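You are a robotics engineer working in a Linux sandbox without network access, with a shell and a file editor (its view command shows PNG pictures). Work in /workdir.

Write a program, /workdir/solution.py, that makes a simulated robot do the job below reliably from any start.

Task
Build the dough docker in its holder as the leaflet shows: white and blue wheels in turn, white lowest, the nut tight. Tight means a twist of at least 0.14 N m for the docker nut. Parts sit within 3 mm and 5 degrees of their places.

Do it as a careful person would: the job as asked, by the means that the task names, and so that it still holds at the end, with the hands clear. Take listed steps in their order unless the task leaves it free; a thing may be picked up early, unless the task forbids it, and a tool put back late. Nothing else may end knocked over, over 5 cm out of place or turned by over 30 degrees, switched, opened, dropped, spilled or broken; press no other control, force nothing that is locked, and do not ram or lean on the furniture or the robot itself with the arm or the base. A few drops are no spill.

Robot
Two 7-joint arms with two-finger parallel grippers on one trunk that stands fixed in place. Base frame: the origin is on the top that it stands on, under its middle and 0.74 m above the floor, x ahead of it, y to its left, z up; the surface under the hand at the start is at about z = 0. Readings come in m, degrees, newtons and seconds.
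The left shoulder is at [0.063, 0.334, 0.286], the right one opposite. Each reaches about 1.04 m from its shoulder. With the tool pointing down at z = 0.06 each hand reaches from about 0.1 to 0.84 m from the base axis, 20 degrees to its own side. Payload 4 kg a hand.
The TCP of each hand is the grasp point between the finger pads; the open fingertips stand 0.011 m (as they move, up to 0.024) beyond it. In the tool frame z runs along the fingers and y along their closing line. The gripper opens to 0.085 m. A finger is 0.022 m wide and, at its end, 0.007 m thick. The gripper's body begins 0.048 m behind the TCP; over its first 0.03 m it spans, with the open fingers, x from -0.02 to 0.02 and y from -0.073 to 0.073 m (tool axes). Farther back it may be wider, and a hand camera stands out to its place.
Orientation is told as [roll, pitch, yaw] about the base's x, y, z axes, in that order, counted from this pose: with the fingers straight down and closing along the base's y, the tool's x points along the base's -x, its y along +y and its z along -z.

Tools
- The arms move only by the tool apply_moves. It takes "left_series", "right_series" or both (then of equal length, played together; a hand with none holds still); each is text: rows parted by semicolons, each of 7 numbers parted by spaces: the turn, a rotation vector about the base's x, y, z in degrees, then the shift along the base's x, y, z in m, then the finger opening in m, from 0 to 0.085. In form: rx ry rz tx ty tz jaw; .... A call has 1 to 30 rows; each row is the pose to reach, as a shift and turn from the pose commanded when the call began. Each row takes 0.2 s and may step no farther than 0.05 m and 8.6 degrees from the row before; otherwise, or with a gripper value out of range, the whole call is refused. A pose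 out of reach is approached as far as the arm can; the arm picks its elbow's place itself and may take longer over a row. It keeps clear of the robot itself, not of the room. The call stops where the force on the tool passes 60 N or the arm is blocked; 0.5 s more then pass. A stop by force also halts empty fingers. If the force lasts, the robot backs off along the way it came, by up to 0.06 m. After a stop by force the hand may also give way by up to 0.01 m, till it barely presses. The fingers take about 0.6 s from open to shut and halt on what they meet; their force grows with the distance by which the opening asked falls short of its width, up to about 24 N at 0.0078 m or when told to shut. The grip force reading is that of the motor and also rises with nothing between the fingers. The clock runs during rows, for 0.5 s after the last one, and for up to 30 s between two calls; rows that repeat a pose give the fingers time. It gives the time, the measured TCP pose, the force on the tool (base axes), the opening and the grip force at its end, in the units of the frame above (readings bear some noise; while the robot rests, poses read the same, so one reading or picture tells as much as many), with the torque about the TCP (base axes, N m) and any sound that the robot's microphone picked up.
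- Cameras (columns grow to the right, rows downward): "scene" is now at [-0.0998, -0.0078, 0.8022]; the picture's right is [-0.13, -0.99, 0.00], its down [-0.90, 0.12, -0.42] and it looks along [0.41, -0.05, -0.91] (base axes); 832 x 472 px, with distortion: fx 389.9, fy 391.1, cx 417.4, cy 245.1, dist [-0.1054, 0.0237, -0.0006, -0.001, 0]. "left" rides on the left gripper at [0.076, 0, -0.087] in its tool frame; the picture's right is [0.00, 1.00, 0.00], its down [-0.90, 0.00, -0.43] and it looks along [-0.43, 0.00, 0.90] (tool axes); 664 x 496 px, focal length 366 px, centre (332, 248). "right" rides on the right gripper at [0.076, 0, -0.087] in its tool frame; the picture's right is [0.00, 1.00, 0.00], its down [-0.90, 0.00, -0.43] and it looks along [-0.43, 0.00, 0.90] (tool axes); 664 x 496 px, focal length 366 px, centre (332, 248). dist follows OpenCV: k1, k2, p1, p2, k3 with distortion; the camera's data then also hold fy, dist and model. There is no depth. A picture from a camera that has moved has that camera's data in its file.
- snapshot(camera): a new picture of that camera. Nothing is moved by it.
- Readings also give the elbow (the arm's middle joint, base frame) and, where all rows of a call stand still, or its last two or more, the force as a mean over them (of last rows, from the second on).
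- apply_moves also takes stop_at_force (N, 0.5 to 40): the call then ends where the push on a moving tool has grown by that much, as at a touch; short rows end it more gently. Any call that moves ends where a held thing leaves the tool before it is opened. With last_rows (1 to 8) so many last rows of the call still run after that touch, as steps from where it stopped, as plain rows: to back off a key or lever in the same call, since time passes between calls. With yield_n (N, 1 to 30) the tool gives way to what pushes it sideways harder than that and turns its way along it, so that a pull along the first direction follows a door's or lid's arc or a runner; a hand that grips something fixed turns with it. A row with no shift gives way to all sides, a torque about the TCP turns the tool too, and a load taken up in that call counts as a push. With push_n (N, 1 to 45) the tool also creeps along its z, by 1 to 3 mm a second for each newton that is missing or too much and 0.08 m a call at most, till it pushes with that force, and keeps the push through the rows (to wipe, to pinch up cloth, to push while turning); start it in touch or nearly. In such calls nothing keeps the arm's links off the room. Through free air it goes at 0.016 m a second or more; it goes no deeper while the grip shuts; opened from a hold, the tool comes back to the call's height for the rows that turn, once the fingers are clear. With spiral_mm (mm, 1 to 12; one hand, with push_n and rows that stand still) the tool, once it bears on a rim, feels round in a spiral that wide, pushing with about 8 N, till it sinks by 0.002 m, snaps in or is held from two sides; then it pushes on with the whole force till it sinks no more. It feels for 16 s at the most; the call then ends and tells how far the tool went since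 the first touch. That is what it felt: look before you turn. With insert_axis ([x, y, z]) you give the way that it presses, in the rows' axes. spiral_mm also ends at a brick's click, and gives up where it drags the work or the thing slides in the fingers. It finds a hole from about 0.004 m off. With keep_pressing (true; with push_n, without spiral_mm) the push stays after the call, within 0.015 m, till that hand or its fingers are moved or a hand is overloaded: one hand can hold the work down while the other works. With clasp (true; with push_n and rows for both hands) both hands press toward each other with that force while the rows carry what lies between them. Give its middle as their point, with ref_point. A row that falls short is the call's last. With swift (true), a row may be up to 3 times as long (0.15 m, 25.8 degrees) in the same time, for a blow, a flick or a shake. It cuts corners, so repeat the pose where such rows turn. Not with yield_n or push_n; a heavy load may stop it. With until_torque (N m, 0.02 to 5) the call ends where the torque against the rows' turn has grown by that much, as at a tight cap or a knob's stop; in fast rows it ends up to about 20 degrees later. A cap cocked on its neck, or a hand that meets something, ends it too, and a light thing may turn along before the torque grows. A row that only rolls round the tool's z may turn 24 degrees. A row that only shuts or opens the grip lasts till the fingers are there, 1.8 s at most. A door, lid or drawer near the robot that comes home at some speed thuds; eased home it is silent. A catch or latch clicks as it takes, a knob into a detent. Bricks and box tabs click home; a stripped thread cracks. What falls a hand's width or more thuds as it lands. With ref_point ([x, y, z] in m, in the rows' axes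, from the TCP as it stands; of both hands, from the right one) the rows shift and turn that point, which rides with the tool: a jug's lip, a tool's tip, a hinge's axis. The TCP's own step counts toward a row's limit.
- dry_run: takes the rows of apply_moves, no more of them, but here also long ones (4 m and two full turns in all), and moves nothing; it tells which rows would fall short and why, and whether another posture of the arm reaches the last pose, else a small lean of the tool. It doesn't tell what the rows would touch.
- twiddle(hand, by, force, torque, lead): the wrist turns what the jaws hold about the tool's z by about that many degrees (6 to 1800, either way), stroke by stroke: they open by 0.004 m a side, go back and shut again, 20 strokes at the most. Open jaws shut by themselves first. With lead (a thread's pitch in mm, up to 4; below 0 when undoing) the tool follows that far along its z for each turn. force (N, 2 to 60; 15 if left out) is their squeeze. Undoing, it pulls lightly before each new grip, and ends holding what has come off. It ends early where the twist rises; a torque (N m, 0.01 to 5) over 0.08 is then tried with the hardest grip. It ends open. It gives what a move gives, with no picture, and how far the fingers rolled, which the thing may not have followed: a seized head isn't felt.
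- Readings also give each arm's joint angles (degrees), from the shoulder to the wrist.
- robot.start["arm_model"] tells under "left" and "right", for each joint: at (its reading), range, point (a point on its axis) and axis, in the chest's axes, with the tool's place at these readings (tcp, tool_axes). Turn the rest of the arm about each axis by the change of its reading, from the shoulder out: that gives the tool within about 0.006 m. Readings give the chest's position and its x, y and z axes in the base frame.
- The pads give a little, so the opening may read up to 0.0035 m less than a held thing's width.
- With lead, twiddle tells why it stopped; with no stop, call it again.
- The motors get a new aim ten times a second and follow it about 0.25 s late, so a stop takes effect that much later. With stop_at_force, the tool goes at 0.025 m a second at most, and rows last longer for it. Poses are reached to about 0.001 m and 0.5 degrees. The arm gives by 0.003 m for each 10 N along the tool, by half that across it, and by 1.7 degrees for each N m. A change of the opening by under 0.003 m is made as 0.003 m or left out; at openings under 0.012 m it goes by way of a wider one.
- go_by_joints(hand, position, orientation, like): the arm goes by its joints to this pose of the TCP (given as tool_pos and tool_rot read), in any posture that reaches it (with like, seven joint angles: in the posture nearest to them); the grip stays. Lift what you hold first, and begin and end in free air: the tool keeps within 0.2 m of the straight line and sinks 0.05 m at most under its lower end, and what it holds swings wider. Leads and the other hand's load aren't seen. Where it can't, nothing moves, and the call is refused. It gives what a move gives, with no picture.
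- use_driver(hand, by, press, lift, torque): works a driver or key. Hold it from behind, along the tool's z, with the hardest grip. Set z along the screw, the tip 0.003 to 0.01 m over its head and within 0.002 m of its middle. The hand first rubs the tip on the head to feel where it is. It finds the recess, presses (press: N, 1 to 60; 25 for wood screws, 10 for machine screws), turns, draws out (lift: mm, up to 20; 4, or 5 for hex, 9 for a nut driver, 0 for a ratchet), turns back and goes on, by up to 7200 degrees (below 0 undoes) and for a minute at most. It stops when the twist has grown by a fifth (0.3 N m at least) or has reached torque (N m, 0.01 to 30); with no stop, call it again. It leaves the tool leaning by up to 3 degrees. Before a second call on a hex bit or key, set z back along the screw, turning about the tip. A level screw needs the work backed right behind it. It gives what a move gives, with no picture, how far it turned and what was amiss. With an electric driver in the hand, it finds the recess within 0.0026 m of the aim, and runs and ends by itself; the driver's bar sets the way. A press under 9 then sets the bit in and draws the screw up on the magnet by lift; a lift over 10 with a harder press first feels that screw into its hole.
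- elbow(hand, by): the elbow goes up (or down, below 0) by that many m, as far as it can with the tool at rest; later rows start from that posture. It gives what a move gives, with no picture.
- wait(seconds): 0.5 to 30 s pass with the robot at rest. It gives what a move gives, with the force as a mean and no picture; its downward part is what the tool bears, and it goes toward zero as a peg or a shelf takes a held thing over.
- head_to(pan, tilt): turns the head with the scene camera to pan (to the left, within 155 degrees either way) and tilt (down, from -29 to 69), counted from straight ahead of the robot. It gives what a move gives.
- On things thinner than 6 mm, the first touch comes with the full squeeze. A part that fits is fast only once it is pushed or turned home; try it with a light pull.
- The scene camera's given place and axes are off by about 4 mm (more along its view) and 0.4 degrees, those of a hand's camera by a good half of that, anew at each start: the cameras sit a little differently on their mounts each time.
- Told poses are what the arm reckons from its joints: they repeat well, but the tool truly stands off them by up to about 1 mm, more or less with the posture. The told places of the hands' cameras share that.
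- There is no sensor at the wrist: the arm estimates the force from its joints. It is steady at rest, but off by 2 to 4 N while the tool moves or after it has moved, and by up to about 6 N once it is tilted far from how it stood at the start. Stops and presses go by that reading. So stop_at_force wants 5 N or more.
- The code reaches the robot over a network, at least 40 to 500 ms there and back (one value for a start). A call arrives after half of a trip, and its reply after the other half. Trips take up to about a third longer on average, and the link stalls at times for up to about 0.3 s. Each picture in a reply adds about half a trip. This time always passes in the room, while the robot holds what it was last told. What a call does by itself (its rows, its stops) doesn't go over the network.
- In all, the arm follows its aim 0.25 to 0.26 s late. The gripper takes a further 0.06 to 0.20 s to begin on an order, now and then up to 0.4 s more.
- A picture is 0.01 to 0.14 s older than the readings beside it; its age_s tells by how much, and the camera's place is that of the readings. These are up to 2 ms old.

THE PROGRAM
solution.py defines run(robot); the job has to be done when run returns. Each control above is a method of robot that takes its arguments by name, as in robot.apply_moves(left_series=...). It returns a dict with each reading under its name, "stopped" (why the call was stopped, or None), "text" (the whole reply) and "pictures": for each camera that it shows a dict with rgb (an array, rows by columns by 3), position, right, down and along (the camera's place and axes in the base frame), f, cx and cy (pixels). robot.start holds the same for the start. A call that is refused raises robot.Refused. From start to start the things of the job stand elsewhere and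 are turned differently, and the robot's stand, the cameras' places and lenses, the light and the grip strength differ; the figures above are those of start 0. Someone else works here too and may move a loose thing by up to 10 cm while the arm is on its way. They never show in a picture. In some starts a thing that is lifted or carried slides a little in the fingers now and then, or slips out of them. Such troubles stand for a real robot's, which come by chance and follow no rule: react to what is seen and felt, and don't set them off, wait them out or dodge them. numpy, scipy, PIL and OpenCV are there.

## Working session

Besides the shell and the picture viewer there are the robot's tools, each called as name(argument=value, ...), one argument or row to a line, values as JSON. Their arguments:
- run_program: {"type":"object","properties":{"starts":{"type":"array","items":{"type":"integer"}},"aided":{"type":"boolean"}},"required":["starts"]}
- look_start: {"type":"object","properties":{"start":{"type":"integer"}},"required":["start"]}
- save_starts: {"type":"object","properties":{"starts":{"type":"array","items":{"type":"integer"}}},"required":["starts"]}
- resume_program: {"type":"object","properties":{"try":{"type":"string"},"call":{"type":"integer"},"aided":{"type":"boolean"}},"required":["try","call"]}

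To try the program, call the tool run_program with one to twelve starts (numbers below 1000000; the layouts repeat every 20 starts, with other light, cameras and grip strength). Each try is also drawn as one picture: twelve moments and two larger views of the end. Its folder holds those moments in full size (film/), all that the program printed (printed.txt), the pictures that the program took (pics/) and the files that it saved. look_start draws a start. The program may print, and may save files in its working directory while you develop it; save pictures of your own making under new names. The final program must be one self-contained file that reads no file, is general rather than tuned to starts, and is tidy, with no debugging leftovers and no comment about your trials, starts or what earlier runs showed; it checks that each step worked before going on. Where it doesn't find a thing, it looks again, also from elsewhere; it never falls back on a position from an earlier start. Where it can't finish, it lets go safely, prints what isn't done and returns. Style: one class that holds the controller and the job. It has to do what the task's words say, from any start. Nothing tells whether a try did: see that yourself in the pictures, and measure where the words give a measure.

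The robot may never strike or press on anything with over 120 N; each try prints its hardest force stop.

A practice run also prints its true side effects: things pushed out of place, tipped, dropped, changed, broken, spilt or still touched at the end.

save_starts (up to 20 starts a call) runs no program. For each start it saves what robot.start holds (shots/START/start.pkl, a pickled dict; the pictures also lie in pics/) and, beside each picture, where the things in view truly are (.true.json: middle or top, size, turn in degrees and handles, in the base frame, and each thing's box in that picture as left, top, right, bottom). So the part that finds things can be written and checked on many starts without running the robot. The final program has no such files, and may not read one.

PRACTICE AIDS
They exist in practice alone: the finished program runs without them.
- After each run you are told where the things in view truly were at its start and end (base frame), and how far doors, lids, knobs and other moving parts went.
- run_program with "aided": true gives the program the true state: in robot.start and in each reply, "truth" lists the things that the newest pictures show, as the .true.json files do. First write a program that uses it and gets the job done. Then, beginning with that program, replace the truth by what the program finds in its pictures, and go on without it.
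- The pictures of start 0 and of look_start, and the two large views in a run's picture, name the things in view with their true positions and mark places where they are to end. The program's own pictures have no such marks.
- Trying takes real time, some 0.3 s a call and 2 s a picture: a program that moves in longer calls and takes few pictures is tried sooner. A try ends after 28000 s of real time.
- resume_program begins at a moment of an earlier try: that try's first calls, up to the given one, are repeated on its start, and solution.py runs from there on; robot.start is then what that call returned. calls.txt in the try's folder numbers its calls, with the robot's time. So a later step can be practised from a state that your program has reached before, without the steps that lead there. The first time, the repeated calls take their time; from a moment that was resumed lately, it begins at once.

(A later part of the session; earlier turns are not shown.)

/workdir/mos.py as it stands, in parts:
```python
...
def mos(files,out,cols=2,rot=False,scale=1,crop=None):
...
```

```bash
cd /workdir && sed -n 420,780p core.py
```

```text
        plain = ramp(np.abs(red - blue), 0.26, 0.18) * ramp(red + blue, 0.62, 0.48) * ramp(red, -0.13, -0.05)
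        tones = {"table": ramp(np.hypot(red, blue), 0.11, 0.06) * (1 - dark),
                 "grey": np.maximum(ramp(red + blue, 0.06, 0.19), dark) * plain,
                 "yellow": ramp(-blue - red, 0.08, 0.25) * ramp(red, 0.12, 0.2),
                 "blue": ramp(blue - red, 0.3, 0.6) * ramp(blue, 0.2, 0.35),
                 "warm": ramp(red, 0.2, 0.35) * ramp(-blue - red, 0.25, 0.08),
                 "red": ramp(red, 0.65, 0.85), "light": light.astype(np.float32)}
        return Item(camera=camera, tones=tones, edges=self.edges(rgb), size=rgb.shape[:2],
                    place=np.array(shot["position"]), axes=np.array([shot["right"], shot["down"], shot["along"]]).T,
                    focal=np.array([shot["f"], shot.get("fy", shot["f"])]), middle=np.array([shot["cx"], shot["cy"]]),
                    dist=shot.get("dist"), bodies=[self.standing_body(hand) for hand in HANDS])

    @staticmethod
    def edges(rgb):
        """Cosine and sine of twice each edge's direction; of length 1 on its crest, however faint it is."""
        soft = cv2.GaussianBlur(rgb, (0, 0), 0.7)
        mean = soft.mean(2, keepdims=True)
        soft = mean + 1.5 * (soft - mean)
        across, down = cv2.Scharr(soft, -1, 1, 0), cv2.Scharr(soft, -1, 0, 1)
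        xx, xy, yy = (across * across).sum(2), (across * down).sum(2), (down * down).sum(2)
        crest = cv2.dilate(xx + yy, np.ones((3, 3))) + 5 * np.median(xx + yy) + 2000
        return np.dstack([xx - yy, 2 * xy]) / crest[..., None]

    def camera_pose(self, picture, mount=None):
        mount = self.mounts.get(picture.camera, np.zeros(6)) if mount is None else mount
        return picture.place + picture.axes @ mount[:3], picture.axes @ Rotation.from_rotvec(mount[3:]).as_matrix()

    def project(self, picture, points, mount=None):
        place, axes = self.camera_pose(picture, mount)
        x, y, z = np.moveaxis((points - place) @ axes, -1, 0)
        z = np.maximum(z, np.maximum(np.hypot(x, y) / 2, 1e-4))
        x, y = x / z, y / z
        if picture.dist is not None:
            k1, k2, p1, p2, k3 = picture.dist
            r2 = x * x + y * y
            gain = 1 + r2 * (k1 + r2 * (k2 + r2 * k3))
            x, y = (x * gain + 2 * p1 * x * y + p2 * (r2 + 2 * x * x),
                    y * gain + p1 * (r2 + 2 * y * y) + 2 * p2 * x * y)
        return np.stack([x, y], -1) * picture.focal + picture.middle

    def sample(self, picture, layer, points, outside=0.0):
        """A layer of the picture where these points (rows by columns by 3) show in it."""
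        pixels = self.project(picture, points).astype(np.float32)
        return cv2.remap(layer, pixels, None, cv2.INTER_LINEAR, borderValue=(outside,) * 3)

    def hidden(self, picture, fixtures=True):
        """1 where the robot, the holder or the leaflet covers the picture."""
        corners = self.grid((-1, 1), (-1, 1), (-1, 1)).reshape(-1, 3)
        ball = np.r_[corners / np.sqrt(3), np.eye(3), -np.eye(3)] * 1.15
        place, axes = self.camera_pose(picture)
        hulls = [middle + (radius + 0.002) * ball for middles, radii in picture.bodies for middle, radius in zip(middles, radii)
                 if (middle - place) @ axes[:, 2] > radius + 0.01]
        solids = self.solids() if fixtures else self.solids()[:len(MAST) + len(HANDS)]
        for solid_axes, middle, half, rounding in solids:
            hull = (corners * half)[:, None] + self.circle(rounding + 0.002, 12)
            hull = middle + hull.reshape(-1, 3) @ solid_axes.T
            hull[:, 2] = np.clip(hull[:, 2], 0, place[2] - 0.1)
            if ((hull - place) @ axes[:, 2]).max() > 0.05:
                hulls.append(hull)
        mask = np.zeros(picture.size, np.uint8)
        for hull in hulls:
            cv2.fillConvexPoly(mask, cv2.convexHull(np.round(self.project(picture, hull)).astype(np.int32)), 1)
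        return mask.astype(np.float32)

    # ------------------------------------------------------------------ finding the fixed things

    def match(self, picture, template, poses):
        """The (x, y, yaw) at or near these poses where (layer, points, weight) fit best, and the fit."""
        def fit(candidates):
            return sum(weight * self.sample(picture, layer, self.placed_at(candidates, points)).mean(1)
                       for layer, points, weight in template)

        poses = poses.reshape(-1, 3)
        best = poses[np.argmax(np.concatenate([fit(chunk) for chunk in np.array_split(poses, len(poses) // 8000 + 1)]))]
        for size in (1, 0.5, 0.25, 0.1):
            steps = np.arange(-4, 5) * size
            poses = best + self.grid(steps * 0.004, steps * 0.004, steps * 1.5).reshape(-1, 3)
            fits = fit(poses)
            best = poses[np.argmax(fits)]
        return best, fits.max()

    def find_fixtures(self, picture):
        """Finds the holder by its wooden plate and red handle, and the leaflet behind it."""
        def rim(grow, z):
            ys, xs = np.linspace(-0.165, 0.026, 12), np.linspace(-0.03, 0.03, 5)
            return ([(-0.035 - grow, y, 0 if grow > 0 else z) for y in ys]
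                    + [(0.035 + grow, y, 0.014) for y in ys[-3:]]
                    + [(x, y, z) for x in xs for y in (0.0325 + grow, -0.1715 - grow)])

        def blurred(tone, sigma):
            return cv2.GaussianBlur(picture.tones[tone], (0, 0), sigma)

        handle = [(0, y, 0.1) for y in np.linspace(-0.19, -0.087, 8)]
        warm, red, table = blurred("warm", 1), blurred("red", 1), blurred("table", 1)
        rough = [(warm, rim(-0.012, 0.014)[::2], 1), (warm, rim(0.014, 0.014)[::2], -1), (red, handle, 1)]
        start = self.holder if self.holder is not None else self.match(picture, rough, self.grid(
            np.arange(0.15, 0.65, 0.012), np.arange(-0.5, 0.5, 0.012), np.arange(-180, 180, 10)))[0]
        holder, fit = self.match(picture, [(warm, rim(-0.003, 0.007), 1), (warm, rim(0.003, 0.007), -1),
                                           (red, handle, 0.5)], start)
        if fit < 0.8:
            return False
        self.holder = holder

        def border(grow):
            half, lean = LEAFLET.width / 2, self.turn("y", LEAFLET.lean)
            lower = [(-grow, y, 0) for y in np.linspace(0.01 - half, half - 0.01, 20)]
            return lower + [lean @ (0, side * (half + grow), z) for side in (-1, 1) for z in np.linspace(0.01, 0.12, 6)]

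        start = self.match(picture, [(table, border(0.012), 1), (table, border(-0.012), -1)], holder + self.grid(
            np.arange(0.03, 0.3, 0.01), np.arange(-0.3, 0.2, 0.01), np.arange(-30, 31, 3) - holder[2]))[0]
        leaflet, fit = self.match(picture, [(table, border(0.004), 1), (table, border(-0.004), -1)], start)
        self.leaflet = leaflet if fit > 0.3 else None
        return True

    def map_clutter(self, picture, parts):
        """Takes whatever else stands on the table as tall as its outline in the picture allows."""
        cell, origin = 0.01, np.array([-0.1, -0.95, 0.0])
        floor = origin + cell * self.grid(np.arange(100), np.arange(190), [0])[:, :, 0]
        hidden = cv2.dilate(self.hidden(picture), np.ones((11, 11)))
        table = cv2.blur(picture.tones["table"], (3, 3))
        unseen = self.sample(picture, hidden, floor, 1) > 0.1
        taken = (self.sample(picture, table, floor) < 0.5) & ~unseen & (floor[..., 0] > 0.02)
        for part in parts:
            taken &= np.linalg.norm(floor[..., :2] - part.xy, axis=-1) > PARTS[part.kind].reach + 0.016
        labels, count = ndimage.label(taken)
        area = ndimage.sum(taken, labels, np.arange(count + 1))[labels]
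        taken &= (area > 70) | (np.linalg.norm(floor[..., :2] - self.holder[:2], axis=-1) > KIT_RADIUS - 0.1)
        distance, nearest = ndimage.distance_transform_edt(unseen, return_indices=True)
        behind_walls = (area > 400)[tuple(nearest)] & (distance < 15)
        layers = [taken | behind_walls]
        for z in np.arange(1, 45) * cell:
            layers.append(layers[-1] & (self.sample(picture, table, floor + z * UP) < 0.5))
        field = ndimage.distance_transform_edt(~np.stack(layers, -1), sampling=cell) - cell / 2
        self.clutter = Item(origin=origin, cell=cell, field=field, taken=layers[0], unseen=unseen)

    # ------------------------------------------------------------------ finding the parts

    def fit_ring(self, picture, rims, guess, window, level=np.eye(3), depth=0.0):
        """Where the rims line up best with the picture's edges, and how well (0 to 1).

        A rim is (radius, height, side): all of it counts at side 0, its near half at 1, its far half at -1.
        They lie in the x, y plane of level and are sought within window of guess in that plane, and
        within depth along the line of sight.
        """
        eye = self.camera_pose(picture)[0] - guess
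        pixel = np.linalg.norm(eye) / picture.focal[0]
        toward = (level.T @ eye) / np.linalg.norm((level.T @ eye)[:2])
        points, ways = [], []
        for radius, height, side in rims:
            way = self.circle(1, int(np.clip(radius * 5000, 32, 64)))
            way = way[side * (way @ toward) >= 0.2 * abs(side)]
            points.append((way * radius + height * UP) @ level.T)
            ways.append(np.cross(UP, way) @ level.T)
        points = guess + np.concatenate(points)
        along = self.project(picture, points + 1e-4 * np.concatenate(ways)) - self.project(picture, points)
        angle = 2 * np.arctan2(along[:, 0], -along[:, 1])
        wanted = np.stack([np.cos(angle), np.sin(angle)], -1) / len(angle)
        moves = np.array([level[:, 0], level[:, 1], eye / np.linalg.norm(eye)])

        def agreement(shifts):
            return (self.sample(picture, picture.edges, (shifts @ moves)[:, None] + points) * wanted).sum((1, 2))

        steps = [np.arange(-count, count + 1) * pixel for count in np.ceil(np.broadcast_to(window, 2) / pixel)]
        shifts = self.grid(*steps, np.arange(-depth, depth + 1e-6, 0.002)).reshape(-1, 3)
        best = shifts[np.argmax(agreement(shifts))]
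        for size in (0.3, 0.1):
            steps = np.arange(-3, 4) * size * pixel
            shifts = best + self.grid(steps, steps, steps * 5 if depth else [0]).reshape(-1, 3)
            fits = agreement(shifts)
            best = shifts[np.argmax(fits)]
        return guess + best @ moves, fits.max()

    @staticmethod
    def rims(kind):
        shape = PARTS[kind]
        rims = [(shape.face, 0, 0), (BORE, 0, 0)]
        return rims if shape.pins else rims + [(shape.face, -shape.height, 1)]

    def pin_angle(self, picture, kind, xy):
        shape = PARTS[kind]
        rings = np.array([self.circle(radius, 96) for radius in (0.021, 0.023, 0.025)]) + (*xy, shape.height / 2)
        wave = np.fft.fft(self.sample(picture, picture.tones[shape.tone], rings).sum(0))[shape.pins]
        return -np.degrees(np.angle(wave)) / shape.pins

    def detect(self, picture):
        """The parts that lie flat in the picture, and a test whether a place on the table shows in it."""
        close = picture.camera != "scene"
        place = self.camera_pose(picture)[0]
        cell, span = (0.00125, min(0.4, 1.4 * place[2] + 0.04)) if close else (0.002, 0.7)
        steps = np.arange(-span, span, cell)
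        plane = self.grid(steps + (place[0] if close else 0.4), steps + place[1], [0.01])[:, :, 0]
        hidden = self.hidden(picture)
        shown = 1 - self.sample(picture, hidden, plane, 1)
        shown[np.linalg.norm(plane - place, axis=-1) > 1.7 * place[2]] = 0
        radius = np.linalg.norm(self.grid(*[np.arange(-30, 31) * cell] * 2), axis=-1)

        def ring_mean(layer, inner, outer):
            ring = ((radius >= inner) & (radius <= outer)).astype(np.float32)
            share = cv2.filter2D(shown, -1, ring / ring.sum())
            return cv2.filter2D(layer * shown, -1, ring / ring.sum()) / np.maximum(share, 0.05), share

        tones = {tone: self.sample(picture, picture.tones[tone], plane)
                 for tone in ("table", "grey", "yellow", "blue", "light")}
        candidates = []
        for kind, shape in PARTS.items():
            face, face_shown = ring_mean(tones[shape.tone], 0.0055, shape.face - 0.0005)
            around, around_shown = ring_mean(tones[shape.tone], shape.reach + 0.0015, shape.reach + 0.006)
            table = ring_mean(tones["table"], shape.reach + 0.004, shape.reach + 0.009)[0]
            score = (face - around) * (face_shown > 0.6) * (around_shown > 0.4) * (table > 0.35)
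            if shape.pins:
                score *= 1.2 * np.clip(ring_mean(tones[shape.tone], 0.019, 0.025)[0] / 0.2, 0, 1)
            elif shape.tone == "grey" and not close:
                dark = ring_mean(tones["light"], 0.004, 0.009)[0] - ring_mean(tones["light"], 0.02, 0.03)[0] < -0.55
                score *= np.where(dark == (kind == "spacer"), 1.2, 0.7)
            for index in np.argwhere((score == cv2.dilate(score, np.ones((9, 9)))) & (score > 0.45)):
                # The colour patch is the outline of the whole part, so its middle lies at half height.
                point = place + (plane[tuple(index)] - place) * (place[2] - shape.height / 2) / (place[2] - 0.01)
                point[2] = shape.height
                point, contrast = self.fit_ring(picture, self.rims(kind), point, 0.005) if close else (point, 0.5)
                rim = self.project(picture, point + self.circle(shape.face, 8))
                if contrast > 0.3 and (rim > 0).all() and (rim < picture.size[::-1]).all():
                    candidates.append(Item(kind=kind, xy=point[:2], top=shape.height, contrast=contrast, failures=0,
                                           score=score[tuple(index)] + 3 * contrast,
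                                           range=np.linalg.norm(point - place)))
        found = []
        for part in sorted(candidates, key=lambda part: -part.score):
            if all(np.linalg.norm(part.xy - better.xy) > 0.9 * (PARTS[part.kind].face + PARTS[better.kind].reach)
                   for better in found):
                found.append(part)
        for part in found:
            part.angle = self.pin_angle(picture, part.kind, part.xy) if PARTS[part.kind].pins else 0.0
            margin = 0.005 + 4 * part.range / picture.focal[0]
            ring = self.circle(PARTS[part.kind].reach + margin, 48) + (*part.xy, 0.003)
            table = self.sample(picture, picture.tones["table"], ring[None])[0]
            bare = table + self.sample(picture, hidden, ring[None], 1)[0]
            for other in found:
                bare[np.linalg.norm(ring[:, :2] - other.xy, axis=1) < PARTS[other.kind].reach + 0.95 * margin] = 1
            part.alone = ndimage.uniform_filter1d(bare, 3, mode="wrap").min() > 0.3 and table.mean() > 0.45
        plain = cv2.erode(shown, (radius < 0.02).astype(np.uint8), borderValue=0)

        def shows(xy):
            index = np.round((xy - plane[0, 0, :2]) / cell).astype(int)
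            return bool((index >= 0).all() and (index < len(steps)).all() and plain[tuple(index)] > 0.9)

        return found, shows

    def ours(self, part):
        """Whether this is a part of the kit: not among the other things that stood on the table."""
        distance = np.linalg.norm(part.xy - self.holder[:2])
        row, column = np.round((part.xy - self.clutter.origin[:2]) / self.clutter.cell).astype(int)
        patch = np.s_[max(row - 1, 0):max(row + 2, 0), max(column - 1, 0):max(column + 2, 0)]
        if self.clutter.taken[patch].size < 9 or self.clutter.taken[patch].any():
            return False
        return distance < KIT_RADIUS - 0.1 or part.alone and (distance < KIT_RADIUS or not self.clutter.unseen[patch].any())

    def note(self, picture):
        """Brings the list of loose parts up to date with this picture; gives its test of what it shows."""
        found, shows = self.detect(picture)
        seen = []
        for new in filter(self.ours, found):
            near = [old for old in self.parts if np.linalg.norm(old.xy - new.xy) < 0.017 and old not in seen]
            old = min(near, key=lambda old: np.linalg.norm(old.xy - new.xy), default=None)
            if old is None:
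                self.parts.append(new)
            elif new.range < 1.3 * old.range or np.linalg.norm(old.xy - new.xy) > 0.002 + 0.012 * new.range:
                vars(old).update(vars(new), failures=old.failures)
            seen.append(old or new)
        self.parts = [part for part in self.parts if part in seen or not shows(part.xy)]
        return shows

    def find_tip(self, picture, guess, window):
        """The x, y of the axle's tip, or None."""
        point, contrast = self.fit_ring(picture, TIP_RIMS, np.r_[guess, TIP_Z], window)
        return point[:2] if contrast > 0.25 else None

    # ------------------------------------------------------------------ looking round

    def survey(self):
        """Finds the holder, the leaflet, the other things on the table and the parts."""
        for hand in sorted(HANDS, key=lambda hand: -self.route_slack(hand, [self.park_joints(hand)])) * 2:
            self.park(hand)
        for pan, tilt in ((0, 62), (20, 55), (-20, 55), (0, 45)):
            self.call("head_to", pan=pan, tilt=tilt)
            self.overview = self.take("scene")
            if self.map_table():
                self.note(self.overview)
                return
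        raise Stuck("the holder was not found")

    def map_table(self):
        if not self.find_fixtures(self.overview):
            return False
        self.map_clutter(self.overview, [part for part in self.detect(self.overview)[0]
                                         if part.alone and np.linalg.norm(part.xy - self.holder[:2]) < KIT_RADIUS])
        return True

    def sighting(self, picture, xy, z):
        point = np.r_[xy, z]
        return Item(picture=picture, point=point, pixel=self.project(picture, point))

    def adjust(self, camera, sightings, known=()):
        """Corrects a camera's told place so that its sightings agree with each other and with known points."""
        marks, indices = list(known), []
        for sighting in sightings:
            near = [i for i, mark in enumerate(marks) if np.linalg.norm(mark - sighting.point) < 0.018]
            indices.append(near[0] if near else len(marks))
            marks += [] if near else [sighting.point]
        marks = np.array(marks)
        spread = np.repeat([0.004, np.radians(0.4)] if camera == "scene" else [0.0025, np.radians(0.25)], 3)
        firmness = np.repeat(np.where(np.arange(len(marks)) < len(known), 2, 0.02), 2)

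        def misfit(values):
            points = marks + 0.001 * np.c_[values[6:].reshape(-1, 2), np.zeros(len(marks))]
            pixels = [self.project(sighting.picture, points[index], values[:6] * spread) - sighting.pixel
                      for sighting, index in zip(sightings, indices)]
            return np.r_[np.ravel(pixels) / 0.3, values[:6] / 2, values[6:] * firmness]

        values = np.zeros(6 + 2 * len(marks))
        for loss in ("soft_l1", "cauchy"):
            values = least_squares(misfit, values, loss=loss, max_nfev=40).x
        self.mounts[camera] = values[:6] * spread

    def look_pose(self, yaw=180, back=0.04, aside=0.0, tilt=0.0):
        """A pose beside and above the axle's tip, which shows the tip in front of the fingers."""
        shift = self.attitude(yaw) @ (-back, aside, 0)
        return np.r_[self.holder[:2], TRAVEL_Z] + shift, self.attitude(yaw, tilt)

    def calibrate(self, hand):
        """Looks at the table and the axle from several sides to learn how the hand's camera truly sits."""
        pictures, sightings = [], []
        for yaw in (110, 180, 250):
            for back, aside in ((0.01, -0.04), (0.05, 0.04)):
                if self.approach(hand, *self.look_pose(yaw, back, aside), OPEN):
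                    pictures.append(self.take(hand))
                    sightings += [self.sighting(pictures[-1], part.xy, part.top)
                                  for part in self.detect(pictures[-1])[0] if part.alone and part.contrast > 0.4]
        if len(pictures) < 3:
            raise Stuck(f"the {hand} hand does not get to the axle")
        if sightings:
            self.adjust(hand, sightings)
        for picture in pictures:
            self.note(picture)
        if "scene" not in self.mounts:
            self.adjust("scene", [self.sighting(self.overview, part.xy, part.top)
                                  for part in self.detect(self.overview)[0] if part.alone],
                        [np.r_[part.xy, part.top] for part in self.parts if part.range < 0.5])
            self.map_table()
            self.note(self.overview)
        guess, window = (self.holder[:2], 0.009) if self.tip is None else (self.tip, 0.003)
        tips = [(picture, self.find_tip(picture, guess, window)) for picture in pictures]
        tips = [self.sighting(picture, tip, TIP_Z) for picture, tip in tips if tip is not None]
        if self.tip is None:
            if len(tips) < 2:
                raise Stuck("the axle's tip was not found")
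            self.tip = np.median([tip.point[:2] for tip in tips], axis=0)
            self.holder[:2] = self.tip
        self.adjust(hand, sightings + [tip for tip in tips if np.linalg.norm(tip.point[:2] - self.tip) < 0.003])

    def search(self, kind):
        """Looks for a part of this kind with the scene camera, then with the hands where that cannot see."""
        for hand in HANDS:
```

```bash
cd /workdir && sed -n 780,1110p core.py; cat dev_base.py xfull.py off.py lg.sh mos.py
```

```text
        for hand in HANDS:
            self.park(hand)
        spots = self.grid(*[np.arange(-0.6, 0.6, 0.02)] * 2, [0.01]).reshape(-1, 3) + (*self.holder[:2], 0)
        spots = spots[(self.distance(spots) > 0.012) & (spots[:, 0] > -0.05)]
        spots = sorted(spots, key=lambda spot: np.linalg.norm(spot[:2] - self.holder[:2]))
        spots = [spot for spot in spots if self.ours(Item(xy=spot[:2], alone=True))]
        camera = "scene"
        for _ in range(25):
            if camera:
                shows = self.note(self.take(camera))
                spots = [spot for spot in spots if not shows(spot[:2])]
                grip = self.plan_grip(kind)
                if grip:
                    return grip
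            if not spots:
                break
            spot = spots[0]
            spots = [other for other in spots if np.linalg.norm(other - spot) > 0.025]
            camera = self.turn_camera_on(spot)
        return None

    def turn_camera_on(self, spot):
        """Takes a hand to where its camera has a free view of this spot; gives that hand, or None."""
        views = [(self.attitude(yaw), back, aside) for yaw in range(0, 360, 30)
                 for back, aside in ((0.06, 0), (0.02, -0.13), (0.02, 0.13), (-0.07, 0))]
        attitudes = np.array([view[0] for view in views])
        places = np.array([np.r_[spot[:2], TRAVEL_Z] + attitude @ (-back, aside, 0) for attitude, back, aside in views])
        eyes = places + attitudes @ CAMERA
        free = self.distance(spot + np.linspace(0, 1, 25)[:, None, None] * (eyes - spot)).min(0)
        options = []
        for hand in HANDS:
            joints, reachable = self.inverse(hand, places, attitudes)
            usable = reachable & (self.clearance(hand, joints, OPEN, planning=True) > 0.015)
            cost = self.effort(hand, joints) - 2000 * np.minimum(free, 0.012)
            options += [(cost[i], hand, i) for i in np.flatnonzero(usable)]
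        for _, hand, i in sorted(options)[:3]:
            if self.approach(hand, places[i], attitudes[i], OPEN):
                return hand
        return None

    # ------------------------------------------------------------------ taking a part

    def effort(self, hand, joints):
        """Roughly the seconds that it takes to get this arm to rows of joint angles."""
        change = 0 if self.parked(self.other(hand)) else 10
        return np.abs(joints - self.joints(hand)).max(1) / 20 + change + 25 * (hand not in self.mounts)

    def grip_pose(self, kind, xy, yaw, tilt, offset):
        """The pose at which the closed fingers hold this part with their tips just above the table."""
        attitude, lean = self.attitude(yaw, tilt), np.radians(tilt)
        tips = self.finger_reach(2 * PARTS[kind].reach)
        place = np.r_[xy, 0] - attitude @ (offset - 0.011 * np.sin(lean), 0, tips - 0.004)
        place[2] = 0.0015 + tips * np.cos(lean) + 0.011 * abs(np.sin(lean))
        return place, attitude

    def grips(self, part, hand, stances):
        """The ways in which this hand can take this part, each with its cost."""
        shape = PARTS[part.kind]
        count = 4 * shape.pins or 36
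        yaws = part.angle + np.arange(count) * 360 / count
        if not shape.pins:
            yaws += self.state[hand + "_tool_rot"][2]
        ways = []
        for i, yaw in enumerate(yaws):
            for tilt, offset in stances:
                # A wheel is held by two pins a side, but by one where the pads' ends are slanted.
                off_pins = abs(i % 4 - 2) if abs(tilt) < 10 else abs((i + 2) % 4 - 2)
                if not (shape.pins and offset):
                    ways.append(Item(yaw=yaw, tilt=tilt, offset=offset,
                                     cost=12 * off_pins * bool(shape.pins) + abs(tilt) + 2000 * abs(offset)))
        places, attitudes = map(np.array, zip(*(self.grip_pose(part.kind, part.xy, way.yaw, way.tilt, way.offset)
                                                for way in ways)))
        opening = 2 * shape.reach + 0.012
        others = [other for other in self.parts if other is not part and np.linalg.norm(other.xy - part.xy) < 0.15]
        usable, room = np.arange(len(ways)), np.ones(len(ways))
        for z in (0.0, 0.025, 0.05, 0.085, 0.13, TRAVEL_Z - places[0, 2]):
            joints, reachable = self.inverse(hand, self.drawn_back(places, attitudes, places[:, 2] + z)[usable],
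                                             attitudes[usable])
            room[usable] = np.minimum(room[usable], self.clearance(hand, joints, opening, None, others, planning=True))
            keep = reachable & (room[usable] > 0.002)
            usable, joints = usable[keep], joints[keep]
            if not len(usable):
                return []
        onward = np.abs(joints - self.inverse(hand, *self.look_pose())[0]).max(1) / 20
        cost = self.effort(hand, joints) + onward + 40 * part.failures + 3000 * np.maximum(0.012 - room[usable], 0)
        return [Item(hand=hand, part=part, place=places[i], attitude=attitudes[i], opening=opening, tilt=ways[i].tilt,
                     room=room[i], cost=seconds + ways[i].cost) for i, seconds in zip(usable, cost)]

    def plan_grip(self, kind):
        """The best way to take a part of this kind: with the fingers upright if that can be."""
        parts = [part for part in self.parts if part.kind == kind and part.failures < 4]
        best = None
        for stances in STANCES:
            options = [grip for part in parts for hand in HANDS for grip in self.grips(part, hand, stances)]
            best = min(options + [best] * bool(best), key=lambda grip: grip.cost, default=None)
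            if best and best.room > 0.005 and best.part.failures < 2:
                break
        return best

    def take_up(self, grip):
        """Looks at the part from above and, if it lies as planned, takes and lifts it."""
        hand, part = grip.hand, grip.part
        planned = Item(**vars(part))
        shape = PARTS[part.kind]
        hover = self.drawn_back(grip.place, grip.attitude, grip.place[2] + HOVER)
        if not self.approach(hand, hover, grip.attitude, grip.opening):
            part.failures += 1
            return False
        part.range = np.inf
        self.note(self.take(hand))
        if part.range == np.inf:
            part.failures += 2
            return False
        turned = abs(((part.angle - planned.angle) * shape.pins + 180) % 360 - 180) > 50
        shift = np.r_[part.xy - planned.xy, 0]
        joints = self.inverse(hand, grip.place + shift, grip.attitude)[0]
        room = self.clearance(hand, joints, grip.opening, None, [other for other in self.parts if other is not part])[0]
        if part.kind != planned.kind or turned or np.linalg.norm(shift) > 0.002 or room < min(grip.room - 0.001, 0.005):
            return False
        self.slide(hand, self.drawn_back(grip.place + shift, grip.attitude, grip.place[2] + 0.018))
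        arrived = self.slide(hand, grip.place + shift, step=0.004, stop_at_force=7)
        picture = self.take(hand)
        middle, contrast = self.fit_ring(picture, self.rims(part.kind), np.r_[part.xy, part.top], 0.004)
        if not arrived or contrast < 0.3 or np.linalg.norm(middle[:2] - part.xy) > 0.003:
            self.slide(hand, hover)
            part.failures += 0.5
            return False
        place, attitude = self.tool_pose(hand)
        self.held[hand] = Item(kind=part.kind, tilt=grip.tilt,
                               middle=attitude.T @ (middle - place - UP * part.top / 2) * (1, 0, 1))
        self.slide(hand, jaw=0)
        if not self.holds(hand):
            self.let_go(hand)
            self.slide(hand, hover)
            part.failures += 1
            return False
        self.parts.remove(part)
        self.rise(hand)
        return True

    def let_go(self, hand):
        load, self.held[hand] = self.held[hand], None
        self.slide(hand, jaw=2 * PARTS[load.kind].reach + 0.012)

    def fetch(self, kind):
        """Gets a part of this kind into a hand, level, and gives that hand."""
        for _ in range(16):
            grip = self.plan_grip(kind) or self.search(kind)
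            if grip is None:
                break
            if grip.hand not in self.mounts:
                self.calibrate(grip.hand)
            elif self.take_up(grip):
                if abs(grip.tilt) < 10:
                    return grip.hand
                self.set_down(grip.hand)
        raise Stuck(f"no {kind} could be found and taken")

    def set_down(self, hand):
        """Lays the held part on a free spot of the table, where it can be taken from above."""
        load = self.held[hand]
        spots = self.grid(np.arange(0.16, 0.5, 0.02), np.arange(-0.3, 0.3, 0.02), [0.01]).reshape(-1, 3)
        free = np.minimum(self.distance(spots, self.parts), 0.09)
        spots = spots[np.argsort(0.1 * np.linalg.norm(spots - self.aim[hand][0], axis=1) - free)[:40]]
        attitudes = np.array([self.attitude(yaw, np.clip(load.tilt, -35, 35)) for yaw in range(0, 360, 20)])
        for spot in spots:
            places = np.r_[spot[:2], PARTS[load.kind].height / 2] - attitudes @ load.middle
            usable = self.inverse(hand, spot, self.attitude(180))[1]
            for z in (places[:, 2], TRAVEL_Z):
                joints, reachable = self.inverse(hand, self.drawn_back(places, attitudes, z), attitudes)
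                usable = usable & reachable & (self.clearance(hand, joints, OPEN, None, self.parts, True) > 0.012)
            if not usable.any():
                continue
            i = np.argmin(np.where(usable, self.effort(hand, joints), np.inf))
            if self.approach(hand, self.drawn_back(places[i], attitudes[i], places[i, 2] + 0.02), attitudes[i]):
                if self.holds(hand):
                    self.slide(hand, places[i] - 0.0005 * UP, step=0.002, stop_at_force=6)
                    self.parts.append(Item(kind=load.kind, xy=spot[:2], top=PARTS[load.kind].height,
                                           angle=0.0, range=np.inf, failures=0))
                self.let_go(hand)
                self.rise(hand)
                return
        raise Stuck(f"there is no room to put the {load.kind} down")

    # ------------------------------------------------------------------ putting a part on the axle

    def see_load(self, hand, picture):
        """Measures how the held part sits in the fingers. Tells whether it was seen."""
        load = self.held[hand]
        place, attitude = self.tool_pose(hand)
        fits = []
        for change in (0, *np.arange(-27, 28, 3)):
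            level = attitude @ self.attitude(0, load.tilt + change).T
            half = level[:, 2] * PARTS[load.kind].height / 2
            top, fit = self.fit_ring(picture, self.rims(load.kind), place + attitude @ load.middle + half,
                                     (0.009, 0.002), level, depth=0.008)
            fits.append((fit + 0.06 * (change == 0), load.tilt + change, top - half))
            if fits[0][0] > 0.56:
                break
        fit, tilt, middle = max(fits, key=lambda fit: fit[0])
        if fit < 0.3:
            return False
        load.tilt, load.middle = tilt, attitude.T @ (middle - place)
        return True

    def onto_tip(self, hand):
        """Feels the held part's hole onto the axle's tip. Tells whether it went on."""
        load = self.held[hand]
        for attempt, peck in enumerate(PECKS):
            if attempt < 3 or attempt % 3 == 0:
                if not self.approach(hand, *self.look_pose(tilt=load.tilt)) or not self.holds(hand):
                    return False
                picture = self.take(hand)
                if not self.see_load(hand, picture) or abs(load.tilt) > 12:
                    return False
                tip = self.find_tip(picture, self.tip, 0.003)
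                self.tip = self.tip if tip is None else tip
            attitude = self.attitude(180, load.tilt)
            touch = np.r_[self.tip + peck, TIP_Z + PARTS[load.kind].height / 2] - attitude @ load.middle
            self.slide(hand, touch + 0.004 * UP, attitude)
            for _ in range(3):
                if not self.holds(hand):
                    return False
                self.slide(hand, touch - 0.008 * UP, step=0.0015, stop_at_force=6)
                sunk = touch[2] - self.tool_pose(hand)[0][2]
                if sunk > -0.002:
                    break
            if sunk > 0.003 and self.holds(hand):
                return True
            self.slide(hand, touch + 0.004 * UP)
        return False

    def on_axle(self, hand, kind, top):
        """Whether a part of this kind shows on the axle with its top at this height."""
        shape = PARTS[kind]
        for yaw in (180, 140):
            self.approach(hand, *self.look_pose(yaw, back=0.0))
            picture = self.take(hand)
            middle, fit = self.fit_ring(picture, [(shape.face, 0, 0)], np.r_[self.tip, top], 0.0015)
            ring = self.circle(shape.face - 0.003, 36) + middle
            if self.sample(picture, picture.tones[shape.tone], ring[None]).mean() > 0.6 and (shape.pins or fit > 0.27):
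                return True
        return False

    def give_up_load(self, hand):
        """Puts the held part back on the table, or opens the fingers if it has gone."""
        self.rise(hand)
        if self.holds(hand):
            self.set_down(hand)
        else:
            self.let_go(hand)

    def add(self, kind):
        """Puts the next part of the stack on the axle."""
        for _ in range(6):
            hand = self.fetch(kind)
            if not self.onto_tip(hand):
                self.give_up_load(hand)
                continue
            place, attitude = self.aim[hand]
            underside = (attitude @ self.held[hand].middle)[2] - PARTS[kind].height / 2
            lowest = max(TIP_Z - PALM, self.stack_top() - underside + 0.001)
            self.slide(hand, (*place[:2], min(lowest, place[2])), step=0.005, stop_at_force=10)
            self.let_go(hand)
            self.slide(hand, (*place[:2], TRAVEL_Z))
            if self.on_axle(hand, kind, self.stack_top(self.placed + 1)):
                self.placed += 1
                return
        raise Stuck(f"the {kind} could not be put on the axle")

    # ------------------------------------------------------------------ the nut

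    def twiddle(self, hand, by, **options):
        """Turns the nut; gives how far the fingers rolled and whether the twist stopped them."""
        reply = self.call("twiddle", hand=hand, by=by, lead=np.sign(by) * 1000 * PITCH, force=15, **options)
        self.aim[hand], self.jaw[hand] = self.tool_pose(hand), self.gap(hand)
        return abs(reply["fingers rolled"]), reply["stopped"] or ""

    def hold_nut(self, hand, place):
        """Brings the open fingers round the nut, upright, without rolling the wrist."""
        self.slide(hand, place, self.attitude(self.state[hand + "_tool_rot"][2]), step=0.004)

    def run_nut_down(self, hand):
        """Turns the nut that sits on the axle's tip down until it is tight. Tells whether it is."""
        load = self.held[hand]
        place, attitude = self.aim[hand]
        middle = self.tool_pose(hand)[0] + attitude @ (load.middle * (1, 0, 1))
        place = np.r_[middle[:2], middle[2] - PARTS["nut"].height / 2 + 0.001 + self.finger_reach(0.026)]
        self.let_go(hand)
        self.hold_nut(hand, place)
        self.slide(hand, jaw=0)
        self.slide(hand, place - 0.004 * UP, step=0.001, stop_at_force=5)
        rolled = 0.0
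        for _ in range(8):
            angle, stop = self.twiddle(hand, 720, torque=TIGHTEN)
            rolled += angle
            if "torque" in stop:
                break
            self.hold_nut(hand, place - UP * min(PITCH * rolled / 360, 0.008))
        self.slide(hand, (*self.aim[hand][0][:2], TRAVEL_Z))
        return "torque" in stop and self.on_axle(hand, "nut", NUT_TOP)

    def fasten(self):
        for _ in range(6):
            hand = self.fetch("nut")
            if not self.onto_tip(hand):
                self.give_up_load(hand)
            elif self.run_nut_down(hand):
                return
            else:
                break
        raise Stuck("the nut could not be tightened")

    # ------------------------------------------------------------------ the job

    def build(self):
        try:
            self.survey()
            for kind in STACK:
                self.add(kind)
            self.fasten()
            print("The dough docker is built and its nut is tight.")
        except (Stuck, self.robot.Refused) as trouble:
            print(f"Not done: {trouble}. Still to go on the axle: {', '.join(STACK[self.placed:] + ['nut'])}.")
        self.stand_clear()

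    def stand_clear(self):
        for hand in HANDS:
            if self.held[hand]:
                self.give_up_load(hand)
            self.park(hand)


# ---------------------------------------------------------------- dev only
import pickle, time, traceback
NAME={'end disc':'end disc','white pin wheel':'white wheel','blue pin wheel':'blue wheel','wheel spacer':'spacer','docker nut':'nut'}
def mm(v): return np.round(np.asarray(v,float)*1000,1).tolist()
class Dev(DockerBuilder):
    n=0; ncall=0; out=open('log.txt','w')
    def log(s,*a): s.out.write(' '.join(map(str,(f"[{s.ncall} {s.state['t']:.0f}]",*a)))+'\n'); s.out.flush()
    def call(s,control,**k):
        s.ncall+=1
        try: r=super().call(control,**k)
        except s.robot.Refused as e:
            s.log('REFUSED',control,str(e)[:150]); raise
        x=[l for l in r['text'].split('\n') if not l.startswith(('left','right','chest','head','t:','stopped','stops so'))]
        if control!='snapshot' and (r['stopped'] or x):
            h=k.get('hand') or ('left' if 'left_series' in k else 'right')
            s.log('  ',control,'STOP' if r['stopped'] else '',(r['stopped'] or '').replace('stopped in ','').replace('the force on the tool','force')[:110],r[h+'_tool_pos'],r[h+'_contact_force'],[l[:200] for l in x])
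        if control=='snapshot':
            s.n+=1
            import sys
            f=sys._getframe(2); who=f.f_code.co_name
            d={k2:v for k2,v in vars(s).items() if k2 not in('robot','clutter','overview','state')}
            st={k2:v for k2,v in s.state.items() if k2!='pictures'}
            def plain(v):
                if isinstance(v,Item): return {'__item__':{a:plain(b) for a,b in vars(v).items()}}
                if isinstance(v,dict): return {a:plain(b) for a,b in v.items()}
                if isinstance(v,list): return [plain(b) for b in v]
                return v
            shot={a:b for a,b in r['pictures'][k['camera']].items() if a!='rgb'}
            name=f"d{s.ncall:04d}_{who}_{k['camera']}"
            pickle.dump(dict(fields=plain(d),state=st,shot=shot,camera=k['camera']),open(name+'.pkl','wb'))
            cv2.imwrite(name+'.png',r['pictures'][k['camera']]['rgb'][...,::-1])
        return r
    def near(s,xy,r=0.02):
        return [t for t in s.state.get('truth',[]) if t['name'] in NAME and np.linalg.norm(np.array(t['centre'][:2])-xy)<r]
    def survey(s):
        super().survey(); s.log('survey',mm(s.holder[:2]),s.leaflet,{k:sum(p.kind==k for p in s.parts) for k in PARTS})
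    def calibrate(s,h):
        super().calibrate(h); s.log('calibrated',h,{c:(mm(m[:3]),np.degrees(m[3:]).round(2).tolist()) for c,m in s.mounts.items()},'holder',mm(s.holder[:2]),{k:sum(p.kind==k for p in s.parts) for k in PARTS})
    def find_tip(s,p,g,w):
        t=super().find_tip(p,g,w); s.log('  tip',None if t is None else mm(t)); return t
    def search(s,k):
        s.log('SEARCH',k); g=super().search(k); s.log('search ->',bool(g)); return g
    def set_down(s,h):
        s.log('SET DOWN',h); super().set_down(h)
    def take_up(s,g):
        x0=g.part.xy.copy(); ok=super().take_up(g)
        s.log('take',g.hand,g.part.kind,mm(x0),'moved',mm(g.part.xy-x0),f"yaw {s.state[g.hand+'_tool_rot'][2]:.0f} tilt {g.tilt} room {g.room*1000:.0f} fail {g.part.failures}",'OK' if ok else 'no',s.gap(g.hand))
        return ok
    def see_load(s,h,p):
        m0=s.held[h].middle.copy(); ok=super().see_load(h,p); s.log('  load',ok,mm(m0),'->',mm(s.held[h].middle),s.held[h].tilt,s.gap(h)); return ok
    def onto_tip(s,h):
        ok=super().onto_tip(h); s.log('  on',ok); return ok
    def on_axle(s,h,k,z):
        ok=super().on_axle(h,k,z); s.log('seated',s.placed,k,ok,[(t['name'][:5],t['centre'][2]) for t in s.near(s.holder[:2])][-20:] if not ok else ''); return ok
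def run(robot):
    b=Dev(robot); t=time.time()
    try: b.build()
    except Exception: print(traceback.format_exc()[-900:]); b.log(traceback.format_exc())
    print('real',round(time.time()-t))
import pickle,json,numpy as np,sys,time,importlib
import core
from core import *
class Fake:
    Refused=RuntimeError
    def __init__(s,st): s.start=st
NAME={'end disc':'end disc','white pin wheel':'white wheel','blue pin wheel':'blue wheel','wheel spacer':'spacer','docker nut':'nut'}
import glob,cv2
from PIL import Image, ImageDraw
def unplain(v):
    if isinstance(v,dict) and '__item__' in v: return Item(**{a:unplain(b) for a,b in v['__item__'].items()})
    if isinstance(v,dict): return {a:unplain(b) for a,b in v.items()}
    if isinstance(v,list): return [unplain(b) for b in v]
    return v
def restore(f):
    d=pickle.load(open(f,'rb')); b=DockerBuilder(Fake(d['state']))
    vars(b).update(unplain(d['fields']))
    shot=dict(d['shot'],rgb=np.array(Image.open(f[:-4]+'.png').convert('RGB')))
    p=b.develop(d['camera'],shot); p.rgb=shot['rgb']
    return b,p
def tile(b,p,centre,r,rings=(),txt='',size=220):
    px=b.project(p,np.array(centre)); rp=r*p.focal[0]/((np.array(centre)-p.place)@p.axes[:,2])
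    k=size/(2*rp); M=np.array([[k,0,size/2-k*px[0]],[0,k,size/2-k*px[1]]])
    im=Image.fromarray(cv2.warpAffine(p.rgb,M,(size,size),flags=cv2.INTER_CUBIC)); D=ImageDraw.Draw(im)
    for pts,col in rings:
        for u,v in (b.project(p,pts)-px)*k+size/2: D.point((u,v),fill=col)
    D.text((1,1),txt,fill=(255,0,0)); return im
def sheet(ims,out='/tmp/a.png',cols=7):
    w=ims[0].width;M=Image.new('RGB',(w*cols,w*max(1,(len(ims)+cols-1)//cols)))
    for k,i in enumerate(ims): M.paste(i,((k%cols)*w,(k//cols)*w))
    M.save(out)
def mm(v): return np.round(np.asarray(v,float)*1000,1).tolist()
def restore_full(f):
    b,p=restore(f); d=f.rsplit('/',1)[0]
    b0,p0=restore(sorted(glob.glob(d+'/d*_survey_scene.pkl'))[-1]); b0.mounts=b.mounts; b0.overview=p0; b0.map_table()
    b.clutter=b0.clutter; b.overview=p0
    return b,p
#!/bin/bash
# show only the unusual lines of a log
grep -v -E "\]   tip \[|on True|seated .* True|load True|fail 0 OK" runs/$1/log.txt | cut -c1-${2:-200}
import sys
from PIL import Image
def mos(files,out,cols=2,rot=False,scale=1,crop=None):
    ims=[Image.open(f).convert('RGB') for f in files]
    if crop: ims=[i.crop(crop) for i in ims]
    if rot: ims=[i.rotate(180) for i in ims]
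    if scale!=1: ims=[i.resize((int(i.width*scale),int(i.height*scale)),Image.LANCZOS) for i in ims]
    w=max(i.width for i in ims);h=max(i.height for i in ims)
    M=Image.new('RGB',(w*cols,h*((len(ims)+cols-1)//cols)))
    for k,i in enumerate(ims): M.paste(i,((k%cols)*w,(k//cols)*h))
    M.save(out)
```

```bash
cd /workdir && ls runs/011_start11 | grep -E "^d02[5-9].*png"; ls runs/011_start14 | grep -E "^d00(3|4).*png|^d028.*png"; ./lg.sh 011_start11 220 | tail -40
```

```text
d0252_take_up_right.png
d0255_take_up_right.png
d0258_take_up_right.png
d0261_take_up_right.png
d0264_take_up_right.png
d0267_take_up_right.png
d0270_take_up_right.png
d0273_take_up_right.png
d0276_take_up_right.png
d0281_take_up_right.png
d0283_take_up_right.png
d0286_take_up_right.png
d0292_search_scene.png
d0295_search_right.png
d0297_search_right.png
d0299_search_right.png
d0036_on_axle_left.png
d0039_take_up_left.png
d0041_take_up_left.png
d0043_take_up_left.png
d0046_take_up_left.png
d0287_search_scene.png
[4 8] survey [350.0, -129.0] [ 0.465  -0.1856 -2.625 ] {'end disc': 2, 'white wheel': 3, 'blue wheel': 3, 'spacer': 5, 'nut': 1}
[19 38] calibrated right {'right': ([0.7, 2.8, 2.2], [-0.11, 0.09, -0.19]), 'scene': ([-0.5, -0.0, 4.7], [-0.15, 0.29, 0.28])} holder [344.6, -132.3] {'end disc': 2, 'white wheel': 3, 'blue wheel': 3, 'spacer': 5, 'nut':
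[140 245] calibrated left {'right': ([0.7, 2.8, 2.2], [-0.11, 0.09, -0.19]), 'scene': ([-0.5, -0.0, 4.7], [-0.15, 0.29, 0.28]), 'left': ([-1.7, -0.4, -0.8], [-0.31, 0.12, 0.0])} holder [344.6, -132.3] {'end disc': 1, 'wh
[198 356] take right white wheel [130.2, 158.1] moved [-1.9, 0.9] yaw -120 tilt 0 room 38 fail 0 no 0.0688
[223 394] SET DOWN right
[251 444]    apply_moves STOP row 3 (right hand): force changed by as much as was asked; the commanded pose now lies on the row's line, as f [0.2761, -0.108, 0.0457] [-3.0, 2.1, 3.7] []
[253 446] take right blue wheel [273.5, -110.4] moved [0.1, 0.4] yaw -10 tilt 0 room 5 fail 0.5 no 0.0681
[257 450]    apply_moves STOP row 2 (right hand): force changed by as much as was asked; the commanded pose now lies on the row's line, as f [0.2744, -0.1097, 0.0439] [-3.7, 0.7, 5.6] []
[259 451] take right blue wheel [273.6, -110.0] moved [0.2, 0.2] yaw -11 tilt 0 room 5 fail 1.0 no 0.0681
[263 455]    apply_moves STOP row 2 (right hand): force changed by as much as was asked; the commanded pose now lies on the row's line, as f [0.2742, -0.1091, 0.0439] [-1.3, -0.1, 5.7] []
[265 456] take right blue wheel [273.8, -109.8] moved [-0.1, 0.1] yaw -11 tilt 0 room 5 fail 1.5 no 0.0681
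[269 460]    apply_moves STOP row 3 (right hand): force changed by as much as was asked; the commanded pose now lies on the row's line, as f [0.2759, -0.1087, 0.0433] [-4.0, -0.6, 4.2] []
[271 462] take right blue wheel [273.6, -109.8] moved [0.1, 0.0] yaw -11 tilt 0 room 5 fail 2.0 no 0.0681
[279 471] take right blue wheel [273.7, -109.7] moved [-0.4, -0.3] yaw -11 tilt -8 room 21 fail 3.0 no 0.0681
[281 472] take right blue wheel [273.3, -110.0] moved [-1.7, 3.1] yaw -11 tilt -8 room 21 fail 3.0 no 0.0681
[289 483] take right blue wheel [271.6, -106.9] moved [-0.0, -0.3] yaw -8 tilt -8 room 23 fail 4.0 no 0.0683
[289 483] SEARCH blue wheel
[346 570] search -> False
```

```bash
cd /workdir && python -c "
from mos import mos
d='runs/011_start11/'
mos([d+f for f in ['d0252_take_up_right.png','d0273_take_up_right.png','d0276_take_up_right.png','d0281_take_up_right.png','d0286_take_up_right.png','d0292_search_scene.png']],'/tmp/a.png',3,scale=0.8)
d='runs/011_start14/'
mos([d+f for f in ['d0039_take_up_left.png','d0041_take_up_left.png','d0043_take_up_left.png','d0287_search_scene.png']],'/tmp/b.png',2,scale=0.8)
"; ./lg.sh 011_start14 220 | tail -30
```

```text
[4 10] survey [354.6, 67.6] [0.4798 0.0504 1.2   ] {'end disc': 2, 'white wheel': 3, 'blue wheel': 3, 'spacer': 5, 'nut': 1}
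[19 36] calibrated left {'left': ([2.9, 1.0, -2.2], [-0.38, -0.18, -0.33]), 'scene': ([-1.0, -3.3, 1.3], [-0.6, 0.09, 0.45])} holder [345.8, 66.8] {'end disc': 2, 'white wheel': 3, 'blue wheel': 3, 'spacer': 5, 'nut': 1}
[39 79] take left white wheel [136.3, -4.2] moved [-2.9, 15.9] yaw 176 tilt 0 room 28 fail 0 no 0.0676
[41 81] take left white wheel [133.4, 11.8] moved [0.0, 0.0] yaw 175 tilt 0 room 25 fail 2 no 0.0676
[144 242] calibrated right {'left': ([2.9, 1.0, -2.2], [-0.38, -0.18, -0.33]), 'scene': ([-1.0, -3.3, 1.3], [-0.6, 0.09, 0.45]), 'right': ([0.2, 1.1, -5.5], [0.06, 0.11, 0.34])} holder [345.8, 66.8] {'end disc': 1, 'whit
[202 333] take left white wheel [365.0, 342.0] moved [1.5, -1.6] yaw -139 tilt 0 room 54 fail 0 no 0.0684
[240 389] take left blue wheel [178.9, 397.5] moved [1.4, -1.8] yaw 176 tilt -25 room 45 fail 0 no 0.068
[247 398] SET DOWN left
[255 413] take left blue wheel [320.0, 280.0] moved [-0.1, -0.8] yaw -158 tilt 0 room 58 fail 0 no 0.0688
[281 448]    apply_moves STOP row 5 (right hand): the held thing left the tool; the commanded pose is now the measured one [0.1754, 0.2431, 0.1671] [1.4, -0.8, -3.2] []
[284 452]   on False
[285 453] SEARCH end disc
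[287 457] search -> True
[308 487] take right nut [230.8, -123.0] moved [-1.1, 1.7] yaw 160 tilt 0 room 13 fail 0 no 0.0384
[324 506]    apply_moves STOP row 5 (right hand): force changed by as much as was asked; the commanded pose now lies on the row's line, as f [0.3459, 0.0678, 0.1979] [3.5, 0.8, -0.3] []
[325 566]    twiddle   [0.3451, 0.0673, 0.1959] [2.4, 1.5, 0.0] ['fingers rolled: 720.0', 'strokes: 6']
[327 627]    twiddle   [0.3446, 0.0674, 0.1934] [3.6, -1.5, -0.2] ['fingers rolled: 720.0', 'strokes: 6']
[329 628] REFUSED twiddle the controller broke the call off; the robot may have moved
```

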